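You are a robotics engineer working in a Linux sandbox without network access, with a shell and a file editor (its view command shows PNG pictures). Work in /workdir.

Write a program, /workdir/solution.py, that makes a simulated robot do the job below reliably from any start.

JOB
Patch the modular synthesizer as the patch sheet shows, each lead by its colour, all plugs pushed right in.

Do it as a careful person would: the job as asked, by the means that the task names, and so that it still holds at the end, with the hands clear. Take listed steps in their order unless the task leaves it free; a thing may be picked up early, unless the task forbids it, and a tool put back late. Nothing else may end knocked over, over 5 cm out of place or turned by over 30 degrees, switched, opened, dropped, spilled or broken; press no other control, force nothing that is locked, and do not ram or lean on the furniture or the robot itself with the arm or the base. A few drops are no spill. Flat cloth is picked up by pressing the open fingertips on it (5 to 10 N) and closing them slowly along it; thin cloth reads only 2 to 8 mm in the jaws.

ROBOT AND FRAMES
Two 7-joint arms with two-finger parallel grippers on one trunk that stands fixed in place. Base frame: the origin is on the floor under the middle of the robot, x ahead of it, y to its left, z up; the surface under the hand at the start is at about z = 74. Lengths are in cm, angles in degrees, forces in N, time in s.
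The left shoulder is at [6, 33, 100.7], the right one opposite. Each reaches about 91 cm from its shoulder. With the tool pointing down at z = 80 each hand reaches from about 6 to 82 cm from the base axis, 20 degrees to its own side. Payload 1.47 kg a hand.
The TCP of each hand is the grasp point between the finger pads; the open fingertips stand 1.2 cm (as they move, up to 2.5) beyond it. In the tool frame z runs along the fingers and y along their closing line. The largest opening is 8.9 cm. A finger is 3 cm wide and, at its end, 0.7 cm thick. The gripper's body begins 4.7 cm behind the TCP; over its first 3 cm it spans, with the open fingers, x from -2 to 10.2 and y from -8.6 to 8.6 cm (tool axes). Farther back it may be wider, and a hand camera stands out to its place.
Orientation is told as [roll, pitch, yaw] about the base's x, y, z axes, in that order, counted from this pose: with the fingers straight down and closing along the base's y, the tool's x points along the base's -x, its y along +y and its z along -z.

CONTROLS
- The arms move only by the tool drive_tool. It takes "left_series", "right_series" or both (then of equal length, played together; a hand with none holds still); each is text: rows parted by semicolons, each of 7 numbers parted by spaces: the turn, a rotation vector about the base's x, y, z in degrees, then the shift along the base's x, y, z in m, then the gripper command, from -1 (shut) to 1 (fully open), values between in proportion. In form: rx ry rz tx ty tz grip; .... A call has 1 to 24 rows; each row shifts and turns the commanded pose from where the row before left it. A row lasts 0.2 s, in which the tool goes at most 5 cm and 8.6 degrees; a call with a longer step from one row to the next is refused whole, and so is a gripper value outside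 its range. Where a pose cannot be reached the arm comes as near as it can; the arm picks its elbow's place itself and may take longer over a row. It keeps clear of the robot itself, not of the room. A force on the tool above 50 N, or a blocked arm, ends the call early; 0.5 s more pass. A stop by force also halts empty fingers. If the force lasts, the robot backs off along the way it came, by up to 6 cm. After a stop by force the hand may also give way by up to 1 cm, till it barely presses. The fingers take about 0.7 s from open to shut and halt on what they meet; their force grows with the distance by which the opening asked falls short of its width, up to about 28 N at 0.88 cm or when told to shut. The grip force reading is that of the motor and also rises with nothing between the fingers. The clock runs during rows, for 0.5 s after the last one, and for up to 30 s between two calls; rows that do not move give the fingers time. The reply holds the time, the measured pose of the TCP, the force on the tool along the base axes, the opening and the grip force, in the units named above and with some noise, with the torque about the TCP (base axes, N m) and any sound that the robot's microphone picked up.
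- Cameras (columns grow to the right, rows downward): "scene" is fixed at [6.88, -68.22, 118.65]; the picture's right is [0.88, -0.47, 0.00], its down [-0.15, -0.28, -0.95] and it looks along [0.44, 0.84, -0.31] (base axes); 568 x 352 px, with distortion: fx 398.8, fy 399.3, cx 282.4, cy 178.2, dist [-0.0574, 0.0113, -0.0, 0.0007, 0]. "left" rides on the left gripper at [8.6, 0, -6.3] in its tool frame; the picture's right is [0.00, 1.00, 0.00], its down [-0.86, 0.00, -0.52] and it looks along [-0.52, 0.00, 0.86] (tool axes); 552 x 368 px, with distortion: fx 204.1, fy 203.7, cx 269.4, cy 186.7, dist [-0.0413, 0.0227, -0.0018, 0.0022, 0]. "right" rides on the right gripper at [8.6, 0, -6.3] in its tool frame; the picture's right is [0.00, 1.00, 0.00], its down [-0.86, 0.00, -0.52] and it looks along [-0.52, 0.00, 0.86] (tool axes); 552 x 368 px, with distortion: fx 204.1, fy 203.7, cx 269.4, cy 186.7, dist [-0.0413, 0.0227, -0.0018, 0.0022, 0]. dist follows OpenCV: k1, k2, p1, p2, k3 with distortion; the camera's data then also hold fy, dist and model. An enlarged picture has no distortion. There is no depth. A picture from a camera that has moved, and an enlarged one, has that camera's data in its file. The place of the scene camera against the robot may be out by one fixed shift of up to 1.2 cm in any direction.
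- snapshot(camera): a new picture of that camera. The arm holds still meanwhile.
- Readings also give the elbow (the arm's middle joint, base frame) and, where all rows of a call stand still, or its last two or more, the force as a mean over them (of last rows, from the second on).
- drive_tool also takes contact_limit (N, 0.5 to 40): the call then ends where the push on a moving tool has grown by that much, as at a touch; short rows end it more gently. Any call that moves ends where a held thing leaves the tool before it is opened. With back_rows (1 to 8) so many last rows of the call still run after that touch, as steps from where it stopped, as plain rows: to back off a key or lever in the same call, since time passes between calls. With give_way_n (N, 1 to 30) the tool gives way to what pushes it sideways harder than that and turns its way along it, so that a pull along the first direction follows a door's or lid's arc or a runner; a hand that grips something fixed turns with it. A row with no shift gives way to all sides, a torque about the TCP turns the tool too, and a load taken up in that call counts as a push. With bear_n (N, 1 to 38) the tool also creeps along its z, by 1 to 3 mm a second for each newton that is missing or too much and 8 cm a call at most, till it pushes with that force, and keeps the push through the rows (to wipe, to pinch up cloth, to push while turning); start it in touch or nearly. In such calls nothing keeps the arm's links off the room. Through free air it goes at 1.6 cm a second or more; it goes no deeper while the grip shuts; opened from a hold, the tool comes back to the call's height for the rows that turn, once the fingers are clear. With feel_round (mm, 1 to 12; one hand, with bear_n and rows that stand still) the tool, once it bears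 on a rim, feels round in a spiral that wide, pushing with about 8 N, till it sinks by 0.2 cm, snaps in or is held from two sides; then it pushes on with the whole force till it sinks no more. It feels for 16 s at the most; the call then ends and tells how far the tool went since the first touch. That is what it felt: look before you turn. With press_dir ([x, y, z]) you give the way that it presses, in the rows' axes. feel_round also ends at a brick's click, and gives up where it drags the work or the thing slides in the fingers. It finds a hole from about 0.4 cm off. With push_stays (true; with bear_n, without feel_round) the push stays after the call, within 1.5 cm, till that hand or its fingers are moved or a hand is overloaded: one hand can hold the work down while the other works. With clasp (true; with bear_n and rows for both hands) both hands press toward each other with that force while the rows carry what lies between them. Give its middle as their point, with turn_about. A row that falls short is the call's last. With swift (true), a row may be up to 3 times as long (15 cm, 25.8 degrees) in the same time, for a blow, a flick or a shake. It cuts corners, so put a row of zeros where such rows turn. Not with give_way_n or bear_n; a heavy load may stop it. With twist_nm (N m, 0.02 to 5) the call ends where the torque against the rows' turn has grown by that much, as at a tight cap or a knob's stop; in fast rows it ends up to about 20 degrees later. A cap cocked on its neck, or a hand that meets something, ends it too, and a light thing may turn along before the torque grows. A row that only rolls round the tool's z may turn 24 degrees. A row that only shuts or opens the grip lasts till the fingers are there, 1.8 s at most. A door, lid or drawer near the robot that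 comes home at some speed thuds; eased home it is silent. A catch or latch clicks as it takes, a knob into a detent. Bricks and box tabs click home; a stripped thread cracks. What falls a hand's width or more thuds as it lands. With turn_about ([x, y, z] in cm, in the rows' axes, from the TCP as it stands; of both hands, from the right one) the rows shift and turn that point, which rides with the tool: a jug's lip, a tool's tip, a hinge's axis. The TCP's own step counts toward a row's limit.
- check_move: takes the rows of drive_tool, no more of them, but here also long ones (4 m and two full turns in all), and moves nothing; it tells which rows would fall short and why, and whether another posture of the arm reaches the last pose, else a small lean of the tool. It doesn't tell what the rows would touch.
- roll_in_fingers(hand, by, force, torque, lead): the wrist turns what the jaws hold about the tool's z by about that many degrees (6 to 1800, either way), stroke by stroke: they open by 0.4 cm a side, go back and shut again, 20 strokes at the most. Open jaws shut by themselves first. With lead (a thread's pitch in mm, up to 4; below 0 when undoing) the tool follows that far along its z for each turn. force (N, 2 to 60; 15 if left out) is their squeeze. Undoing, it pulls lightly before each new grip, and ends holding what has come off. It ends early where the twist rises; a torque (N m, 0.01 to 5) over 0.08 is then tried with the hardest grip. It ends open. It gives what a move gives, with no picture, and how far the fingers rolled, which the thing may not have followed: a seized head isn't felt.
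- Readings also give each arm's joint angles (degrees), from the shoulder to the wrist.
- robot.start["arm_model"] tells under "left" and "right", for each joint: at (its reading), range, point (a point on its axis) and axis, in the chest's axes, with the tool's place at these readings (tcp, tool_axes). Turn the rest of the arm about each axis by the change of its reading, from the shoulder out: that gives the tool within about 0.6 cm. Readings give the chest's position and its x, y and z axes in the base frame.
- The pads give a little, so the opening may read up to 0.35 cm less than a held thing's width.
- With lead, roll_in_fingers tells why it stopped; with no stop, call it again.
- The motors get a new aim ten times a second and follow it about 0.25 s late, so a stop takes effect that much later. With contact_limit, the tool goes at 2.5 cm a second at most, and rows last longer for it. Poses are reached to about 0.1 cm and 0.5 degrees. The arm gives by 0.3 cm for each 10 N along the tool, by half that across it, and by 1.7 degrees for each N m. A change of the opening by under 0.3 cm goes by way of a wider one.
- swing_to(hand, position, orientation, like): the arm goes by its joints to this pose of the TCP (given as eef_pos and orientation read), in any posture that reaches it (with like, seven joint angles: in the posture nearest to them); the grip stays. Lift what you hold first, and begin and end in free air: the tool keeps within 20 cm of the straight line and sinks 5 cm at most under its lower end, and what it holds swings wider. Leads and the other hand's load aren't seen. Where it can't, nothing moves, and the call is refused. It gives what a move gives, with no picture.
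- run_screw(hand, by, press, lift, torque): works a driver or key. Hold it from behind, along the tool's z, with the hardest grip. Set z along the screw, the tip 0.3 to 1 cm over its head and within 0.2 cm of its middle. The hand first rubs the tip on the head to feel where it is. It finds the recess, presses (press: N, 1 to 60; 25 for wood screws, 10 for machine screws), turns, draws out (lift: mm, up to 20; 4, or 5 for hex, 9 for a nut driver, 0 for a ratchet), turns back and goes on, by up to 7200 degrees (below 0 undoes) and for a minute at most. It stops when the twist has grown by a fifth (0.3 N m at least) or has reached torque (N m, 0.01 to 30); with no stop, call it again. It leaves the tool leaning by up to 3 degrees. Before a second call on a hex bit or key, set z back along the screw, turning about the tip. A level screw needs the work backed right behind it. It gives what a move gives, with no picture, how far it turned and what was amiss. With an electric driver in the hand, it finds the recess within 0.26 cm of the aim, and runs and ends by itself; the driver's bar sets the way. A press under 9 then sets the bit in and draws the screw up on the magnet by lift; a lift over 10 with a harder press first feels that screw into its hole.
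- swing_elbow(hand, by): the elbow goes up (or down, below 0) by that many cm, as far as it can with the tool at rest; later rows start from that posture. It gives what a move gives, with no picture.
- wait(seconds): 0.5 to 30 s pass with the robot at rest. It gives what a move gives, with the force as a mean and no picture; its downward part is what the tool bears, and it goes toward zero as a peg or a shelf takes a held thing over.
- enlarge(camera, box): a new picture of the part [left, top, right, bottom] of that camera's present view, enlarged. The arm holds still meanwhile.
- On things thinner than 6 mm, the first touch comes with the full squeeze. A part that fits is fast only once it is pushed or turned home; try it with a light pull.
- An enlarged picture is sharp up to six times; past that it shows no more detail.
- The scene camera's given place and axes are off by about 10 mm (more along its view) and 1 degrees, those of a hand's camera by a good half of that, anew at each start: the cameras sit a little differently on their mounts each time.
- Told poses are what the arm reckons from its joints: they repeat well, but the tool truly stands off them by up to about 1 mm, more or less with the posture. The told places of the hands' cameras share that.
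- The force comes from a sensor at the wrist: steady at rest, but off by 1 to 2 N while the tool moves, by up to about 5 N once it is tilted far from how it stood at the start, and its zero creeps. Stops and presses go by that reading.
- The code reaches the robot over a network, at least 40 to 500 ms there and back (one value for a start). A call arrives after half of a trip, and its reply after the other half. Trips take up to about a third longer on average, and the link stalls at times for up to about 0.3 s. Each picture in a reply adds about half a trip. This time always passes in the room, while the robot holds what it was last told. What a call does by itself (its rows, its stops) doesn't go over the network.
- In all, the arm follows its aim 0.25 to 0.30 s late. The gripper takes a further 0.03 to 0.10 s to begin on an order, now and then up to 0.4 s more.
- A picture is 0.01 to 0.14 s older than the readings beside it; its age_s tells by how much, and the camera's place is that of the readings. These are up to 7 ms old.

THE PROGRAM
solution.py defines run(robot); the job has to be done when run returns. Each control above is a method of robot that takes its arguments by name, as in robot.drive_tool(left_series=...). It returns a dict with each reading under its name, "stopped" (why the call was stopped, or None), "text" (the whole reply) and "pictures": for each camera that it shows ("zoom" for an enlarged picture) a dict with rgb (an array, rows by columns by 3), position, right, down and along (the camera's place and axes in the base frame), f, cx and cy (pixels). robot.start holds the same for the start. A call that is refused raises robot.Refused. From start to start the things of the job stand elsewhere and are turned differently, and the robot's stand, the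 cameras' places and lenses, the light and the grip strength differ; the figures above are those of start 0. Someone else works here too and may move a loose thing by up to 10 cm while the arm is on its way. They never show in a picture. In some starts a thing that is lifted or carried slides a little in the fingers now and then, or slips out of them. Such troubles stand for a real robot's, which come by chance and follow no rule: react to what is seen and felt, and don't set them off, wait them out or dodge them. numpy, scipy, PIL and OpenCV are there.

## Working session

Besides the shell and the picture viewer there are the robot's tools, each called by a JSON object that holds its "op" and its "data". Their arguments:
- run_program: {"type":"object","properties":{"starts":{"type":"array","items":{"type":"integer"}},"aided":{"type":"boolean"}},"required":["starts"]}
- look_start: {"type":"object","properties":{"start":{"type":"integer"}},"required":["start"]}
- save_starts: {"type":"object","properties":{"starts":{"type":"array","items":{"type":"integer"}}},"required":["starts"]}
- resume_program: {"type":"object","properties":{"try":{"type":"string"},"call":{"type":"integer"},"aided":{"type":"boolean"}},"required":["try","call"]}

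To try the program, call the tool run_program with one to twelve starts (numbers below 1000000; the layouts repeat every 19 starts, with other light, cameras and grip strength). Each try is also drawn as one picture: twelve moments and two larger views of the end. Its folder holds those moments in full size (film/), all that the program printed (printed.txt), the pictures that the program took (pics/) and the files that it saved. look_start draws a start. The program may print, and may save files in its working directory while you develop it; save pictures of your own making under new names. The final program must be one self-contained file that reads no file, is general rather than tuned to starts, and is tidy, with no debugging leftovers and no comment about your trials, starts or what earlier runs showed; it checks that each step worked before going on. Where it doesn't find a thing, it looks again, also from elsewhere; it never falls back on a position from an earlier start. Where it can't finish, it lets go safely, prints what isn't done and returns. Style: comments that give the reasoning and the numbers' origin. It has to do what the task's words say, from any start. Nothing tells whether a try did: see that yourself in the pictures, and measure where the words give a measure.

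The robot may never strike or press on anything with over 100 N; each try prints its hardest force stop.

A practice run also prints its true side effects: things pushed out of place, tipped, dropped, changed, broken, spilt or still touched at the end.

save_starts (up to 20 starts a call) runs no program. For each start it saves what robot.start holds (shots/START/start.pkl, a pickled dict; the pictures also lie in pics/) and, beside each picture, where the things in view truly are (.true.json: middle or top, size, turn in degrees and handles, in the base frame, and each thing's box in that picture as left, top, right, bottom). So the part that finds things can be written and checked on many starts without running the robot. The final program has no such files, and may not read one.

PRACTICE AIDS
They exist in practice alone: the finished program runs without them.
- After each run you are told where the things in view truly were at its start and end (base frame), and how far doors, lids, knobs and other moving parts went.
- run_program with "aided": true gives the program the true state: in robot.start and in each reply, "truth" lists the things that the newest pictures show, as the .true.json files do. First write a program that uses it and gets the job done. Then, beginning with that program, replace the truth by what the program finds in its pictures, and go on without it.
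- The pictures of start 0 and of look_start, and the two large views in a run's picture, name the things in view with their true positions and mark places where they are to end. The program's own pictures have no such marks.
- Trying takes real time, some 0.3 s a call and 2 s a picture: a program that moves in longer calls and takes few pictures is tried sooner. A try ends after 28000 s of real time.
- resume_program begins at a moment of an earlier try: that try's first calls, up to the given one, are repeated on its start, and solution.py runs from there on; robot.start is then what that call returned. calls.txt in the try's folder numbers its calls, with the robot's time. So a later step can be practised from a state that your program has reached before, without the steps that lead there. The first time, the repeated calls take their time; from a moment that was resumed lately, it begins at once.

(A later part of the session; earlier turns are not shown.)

```bash
cd /workdir && sed -n 1401,1700p solution.py; grep -nE "open\(|pickle|truth|np\.load|imwrite|imread|\.save" solution.py
```

```text
            return (10 * gaps.min(initial=4.0) - 0.5 * moved - 0.1 * abs(wrapped(spot.yaw - plug.yaw))
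                    - 40 * (moved < 4) - 15 * sum(cm < 4 for cm in from_earlier))

        def usable(spot):       # the cable may turn the plug back a little
            sprung = Plug(spot.middle, spot.yaw + np.clip(wrapped(plug.yaw - spot.yaw), -10, 10), 0.0)
            return self.hand_for(colour, sprung, jack, 1.0)

        return list(islice(filter(usable, sorted(spots, key=merit, reverse=True)[:120]), 8))

    def grips(self, colour, plug, leads):
        """Ways to take hold of a lead near this plug: a cost, least for a clear place near the plug;
        the hold; and the straight, level plug that stands in for that piece of the lead."""
        line = leads.trace(colour, plug)
        others = leads.others(colour, line)
        for behind in range(2, len(line) - 1):
            tangent = unit(line[behind - 1] - line[behind + 1])
            # The fingertips go 1.2 below the cable, or down to the table.
            gripped = np.r_[line[behind, :2], max(line[behind, 2] - 1.2, TABLE) + BODY_R]
            yaw = heading(tangent)
            piece = Plug(gripped + (behind - MIDDLE) * direction(yaw), yaw, 0.0)
            for lean, turned_round in ((0.0, True), (0.0, False), (TILT, True), (TILT, False)):
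                hold = Hold.planned(lean, turned_round, behind + (0.7 if lean else 1.5))
                grasp = hold.pose(piece.tip, yaw)
                yield (abs(behind - 3) + 8 * abs(tangent[2]) + 0.1 * lean + 12 * self.times_tried(grasp)
                       + 5 * np.sqrt(crowding(others, grasp))), hold, piece

    def re_lay(self, colour, plugs, jack, leads, whole):
        """Lay one of the plugs that are covered, hang or are out of reach where a hand can take it to its jack."""
        options = [(*grip, plug) for plug in plugs for grip in self.grips(colour, plug, leads)]
        options.sort(key=lambda option: option[0])
        within_reach = ((hand, hold, piece, plug) for _, hold, piece, plug in options
                        for hand in self.hands if self.margin(hand, way_down(hold, piece)) > 0.5)
        spots = {}
        for hand, hold, piece, plug in islice(within_reach, 16):
            others = leads.others(colour, leads.trace(colour, plug))
            if plug not in spots:
                spots[plug] = self.free_spots(colour, plug, jack, leads.besides(colour) if whole else others, whole)
            # It is first drawn back low, from under whatever lies over it.
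            ahead, left, up = ((others - plug.tip) @ plug_frame(plug.yaw, 0.0)).T
            slide = -ahead[(np.abs(left) < 0.8) & (up > 0) & (ahead > -TAIL - 1)].min(initial=0.0)
            drawn = Plug(piece.middle - slide * piece.axis + 0.6 * UP, piece.yaw, 0.0)
            down = way_down(hold, piece)
            for spot in spots[plug]:
                route = [hold.pose(drawn.tip, drawn.yaw)] + lay_route(self.panel, hold, drawn, spot, whole)
                there_and_up = down + route + [raised(route[-1])]
                if self.margin(hand, there_and_up) > 0.5:
                    self.tried = np.r_[self.tried, [down[1][0]]]
                    self.calibrate(hand)
                    self.travel(hand, there_and_up)
                    self.close_on(hand, down[1], piece.middle[2] < TABLE + BODY_R + 0.3)
                    if not hand.holds_something:
                        raise Trouble(f"the fingers missed the {colour} lead")
                    self.lay_at(hand, colour, spot, route)
                    return True
        return False

    def reach_seated(self, jack, sticks_out, onward):
        """Bring open fingers round a plug in its jack. Returns the hand, or None if neither
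        could go on through the poses."""
        grasp = at_jack(self.panel, Hold.planned(), jack, -0.3, sticks_out + 0.6 - PIN)
        route = [backed(grasp, 7.0), grasp] + onward
        for hand in sorted(self.hands, key=lambda hand: hand is not self.active):
            if self.margin(hand, route) > 0.3:
                self.calibrate(hand)
                self.travel(hand, route)
                hand.open_to(LOOSE_OPENING)
                if hand.move(grasp, step=1.0, contact_limit=4.0):
                    raise Trouble("the fingers came down on something")
                return hand
        return None

    def start_over(self, colour, plug, leads):
        """Unplug a lead whose free end cannot be got at, lift it right out and lay it afresh."""
        jack, hold = self.seated_end(colour), Hold.planned()
        pulled = at_jack(self.panel, hold, jack, -0.3, 2.0)
        for spot in self.free_spots(colour, plug, jack, leads.besides(colour), True):
            route = lay_route(self.panel, hold, hold.plug(pulled), spot, True)[1:]
            hand = self.reach_seated(jack, 0.0, [pulled] + route + [raised(route[-1])])
            if hand:
                hand.open_to(0.0)
                if not hand.holds_plug or hand.move(pulled, step=0.4, contact_limit=HOME_PUSH):
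                    raise Trouble(f"the {colour} plug does not come out")
                del self.seated[jack]
                self.lay_at(hand, colour, spot, route)
                return True
        return False

    # ---- plugging in

    def sight(self, hand, hold, colour, jack):
        """Measure the plug in the fingers and its jack with the same camera: (hold, panel)."""
        self.carry(hand, at_jack(self.panel, hold, self.sighting_jack(colour, jack), *SIGHTING))
        if not hand.holds_plug:
            raise Trouble(f"the {colour} plug has slid out of the pads")
        expected = hold.plug(hand.pose)
        view = hand.look(expected.middle, 5.0)
        plug = fit_held(view, colour, expected)
        if plug.score > 0.15:
            hold = Hold.measured(plug, hand.pose)
        self.carry(hand, at_jack(self.panel, hold, jack, 2.5, 2.5), at_jack(self.panel, hold, jack, 0.0, 1.5))
        view = hand.look(self.panel.at(JACKS[jack]), 1.5)
        seen = fit_panel(view, self.panel, (0.7, 0.35, 0.2))
        if seen is None:
            raise Trouble("the panel is not where it was")
        return hold, Board(self.panel.origin + seen.at(JACKS[jack]) - self.panel.at(JACKS[jack]), self.panel.yaw, TILT)

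    def press(self, hand, hold, panel):
        """Push along the jack's axis in short steps and yield sideways, or the pin would jam.
        Returns how deep it got."""
        zero = hand.reading("wrist_force")
        for _ in range(16):
            force = panel.axes @ (hand.reading("wrist_force") - zero)
            depth = -panel.local(hold.plug(hand.pose).tip)[2]
            if force[2] > (HOME_PUSH if depth > 0.4 else RIM_PUSH):
                break
            hand.drive([(np.zeros(3), np.r_[0.015 * force[:2], -0.25] @ panel.axes)])
        # The arm springs by 1 cm for 30 N: take the load off, without pulling.
        hand.drive([(np.zeros(3), force[2] / 30 * panel.normal)])
        return depth

    def bears_pull(self, hand, panel, zero):
        """Whether the jack holds the plug against a light pull, raised by about 2.5 N a step."""
        for _ in range(6):
            hand.drive([(np.zeros(3), 0.08 * panel.normal)])
            if (zero - hand.reading("wrist_force")) @ panel.normal > 2.5:
                return True
        return False

    def push_home(self, hand, hold, panel, jack, sticks_out):
        """Grip a plug that its jack already bears, fully and well back, and push it right home."""
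        hand.move(at_jack(panel, hold, jack, -0.3, sticks_out + 0.6 - PIN), step=1.0)
        hand.open_to(0.0)
        if not hand.holds_something:
            raise Trouble(f"the {self.seated.pop(jack)} plug has not stayed in its jack")
        if hand.holds_plug:
            self.press(hand, hold, panel)
        self.let_go(hand)

    def insert(self, hand, hold, colour, jack):
        """Carry the held plug to its jack and push it home."""
        route = self.jack_route(hold, colour, hold.plug(hand.pose), jack)
        self.last_seen[colour] = (self.last_seen[colour] + self.panel.over_table(JACKS[jack], 8)) / 2
        self.carry(hand, *route[:3], retrace=True)
        self.way_back.insert(0, route[2])
        for attempt, (aside, u) in enumerate(AIMS):
            if attempt < 2:         # a miss may have shifted the plug in the fingers
                hold, panel = self.sight(hand, hold, colour, jack)
            hand.move(at_jack(panel, hold, jack, u, 0.5, aside), step=0.6)
            hand.snapped, zero = False, hand.reading("wrist_force")
            depth = self.press(hand, hold, panel)
            # The snap may go unheard, and a plug that slid back in the fingers only seems to be deep.
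            if hand.snapped or (depth > 0.7 and self.bears_pull(hand, panel, zero)):
                self.seated[jack], self.way_back, self.tried, self.re_lays = colour, [], np.zeros((0, 3)), 0
                self.setbacks.clear()
                hand.open_to(LOOSE_OPENING)
                return self.push_home(hand, hold, panel, jack, PIN - depth)
            hand.move(at_jack(panel, hold, jack, u, 1.0, aside), at_jack(panel, hold, jack, 2.5, 2.5), step=0.7)
        raise Trouble(f"the {colour} plug does not find its jack")

    def plug_one(self, colour, free):
        """Put one more plug of this lead in, or lay it so that it can be."""
        plugs, leads = self.survey(colour, len(free))

        def merit(choice):
            # The other plug stays lying flat and in the open if this one moves away from it.
            plug, jack = choice
            s, others = self.panel.local(plug.tip)[0], [self.panel.local(p.tip)[0] for p in plugs if p is not plug]
            away = np.sign(s - others[0]) * (JACKS[jack] - others[0]) if others else 0
            return min(away, 10) - 0.1 * abs(JACKS[jack] - s)

        choices = sorted(((plug, jack) for plug in plugs for jack in free), key=merit,
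                         reverse=sum(self.setbacks.values()) % 4 < 2)      # two failures: try the other
        crowds = []
        for plug, jack in choices:
            grasp = Hold.planned().pose(plug.tip, plug.yaw, plug.dip)
            # Another lead would be lifted along. The plug's own cable mostly just gives way.
            foreign = crowding(leads.besides(colour), grasp)
            own = crowding(leads.others(colour, leads.trace(colour, plug)), grasp) - foreign
            crowds.append(foreign + 0.2 * own * (self.re_lays < 2))
            hand = crowds[-1] < CROWDED and self.times_tried(grasp) < 2 and self.hand_for(colour, plug, jack, 0.3)
            if hand:
                return self.insert(hand, self.pick(hand, colour, plug, jack), colour, jack)
        # Moving just the plug is gentlest. Where that hasn't helped, the whole lead is moved.
        self.re_lays += 1
        re_lay = partial(self.re_lay, colour, plugs, choices[0][1], leads)
        ways = [partial(re_lay, False),
                partial(re_lay, True) if len(free) == 2 else partial(self.start_over, colour, plugs[0], leads)]
        whole_first = (self.re_lays > 1 or min(crowds) >= CROWDED) if len(free) == 2 else self.re_lays % 3 == 0
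        if not any(way() for way in ways[::-1 if whole_first else 1]):
            raise DeadEnd(f"the {colour} plug lies where no hand can take it")

    def push_again(self, jack, sticks_out):
        """Push home a plug that is in its jack but not right in."""
        hand = self.reach_seated(jack, sticks_out, [])
        if hand:
            self.push_home(hand, Hold.planned(), self.panel, jack, sticks_out)

    # ---- checking, and getting over setbacks

    def inspect(self):
        """See which of the sheet's jacks hold their plugs. Returns how far each of those sticks out."""
        wanted = {jack: colour for colour, jacks in self.patch.items() for jack in jacks}
        found = {}
        for stop in ((0, 0), (-10, 6), (-10, -6)):     # a cable may hide a plug from one side
            for half in (range(0, 6), range(6, 12)):
                doubtful = [jack for jack in half if jack in wanted and found.get(jack, PIN) > HOME]
                point = self.panel.at(JACKS[half].mean(), 0, 2)
                hand = doubtful and self.go_over(point, [stop])[0]
                view = hand and hand.look(point, 2.3)
                seen = view and fit_panel(view, self.panel, (0.7, 0.35, 0.2))
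                if view and not seen:
                    self.follow_panel()
                for jack in doubtful if seen else ():
                    gap = stick_out(view, wanted[jack], seen, jack)
                    if gap is not None:
                        found[jack] = min(gap, found.get(jack, PIN))
        self.room.seated = {jack: wanted[jack] for jack in found}
        return found

    def get_clear(self, hand):
        """Put a held lead back, open the fingers and draw them up from among the leads."""
        if self.way_back and hand.holds_something:
            self.lay_down(hand, self.way_back)
        elif hand.grip < -0.9:
            self.let_go(hand)
        elif hand.pose[0][2] < SAFE_Z - 5:
            self.withdraw(hand)

    def recover(self, hand):
        """Get clear, at the second go if need be, and park: a cramped posture would only fail again."""
        self.setbacks[hand] += 1
        for step in (self.get_clear, self.get_clear, self.park) if hand else ():
            try:
                step(hand)
            except Trouble as trouble:
                print(f"Setback in getting clear: {trouble}.")
            self.way_back = []

    def attempt(self, step, *arguments):
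        """Take a step. After a setback, leave the hand empty and clear, and return what it was."""
        try:
            return step(*arguments)
        except (Trouble, ValueError) as trouble:        # a fit may also fail on a useless picture
            print(f"Setback: {trouble}.")
            self.recover(self.active)
            return trouble

    def plug_lead(self, colour):
        for _ in range(2 + SETBACKS):
            free = [jack for jack in self.patch[colour] if jack not in self.seated]
            if not free or isinstance(self.attempt(self.plug_one, colour, free), DeadEnd):
                return

    def check(self):
        self.gaps = {}
        self.gaps = self.inspect()

    def undone(self):
        return [f"{colour} plug in jack {jack + 1}" for colour, jacks in self.patch.items()
                for jack in jacks if self.gaps.get(jack, PIN) > HOME]

    def prepare(self):
        self.look_round()
        for hand in self.hands:
            hand.open_to(READY_OPENING)
            self.attempt(self.park, hand)
        self.patch = self.read_patch()

    def patch_all(self):
        for _ in range(ROUNDS):
            for colour in self.patch:       # in the sheet's order
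                self.plug_lead(colour)
            self.attempt(self.check)
            loose = {jack: gap for jack, gap in self.gaps.items() if gap > HOME}
            for jack, gap in loose.items():
                self.attempt(self.push_again, jack, gap)
            if loose:
                self.attempt(self.check)
            if not self.undone():
                break
        if self.active:
            self.attempt(self.park, self.active)
        print(f"Not done: {', '.join(self.undone())}." if self.undone() else "All plugs are right in.")


def run(robot):
    job = Job(robot)
    try:
        job.prepare()
    except Trouble as trouble:
        print(f"Nothing is patched: {trouble}.")
    else:
        job.patch_all()
```

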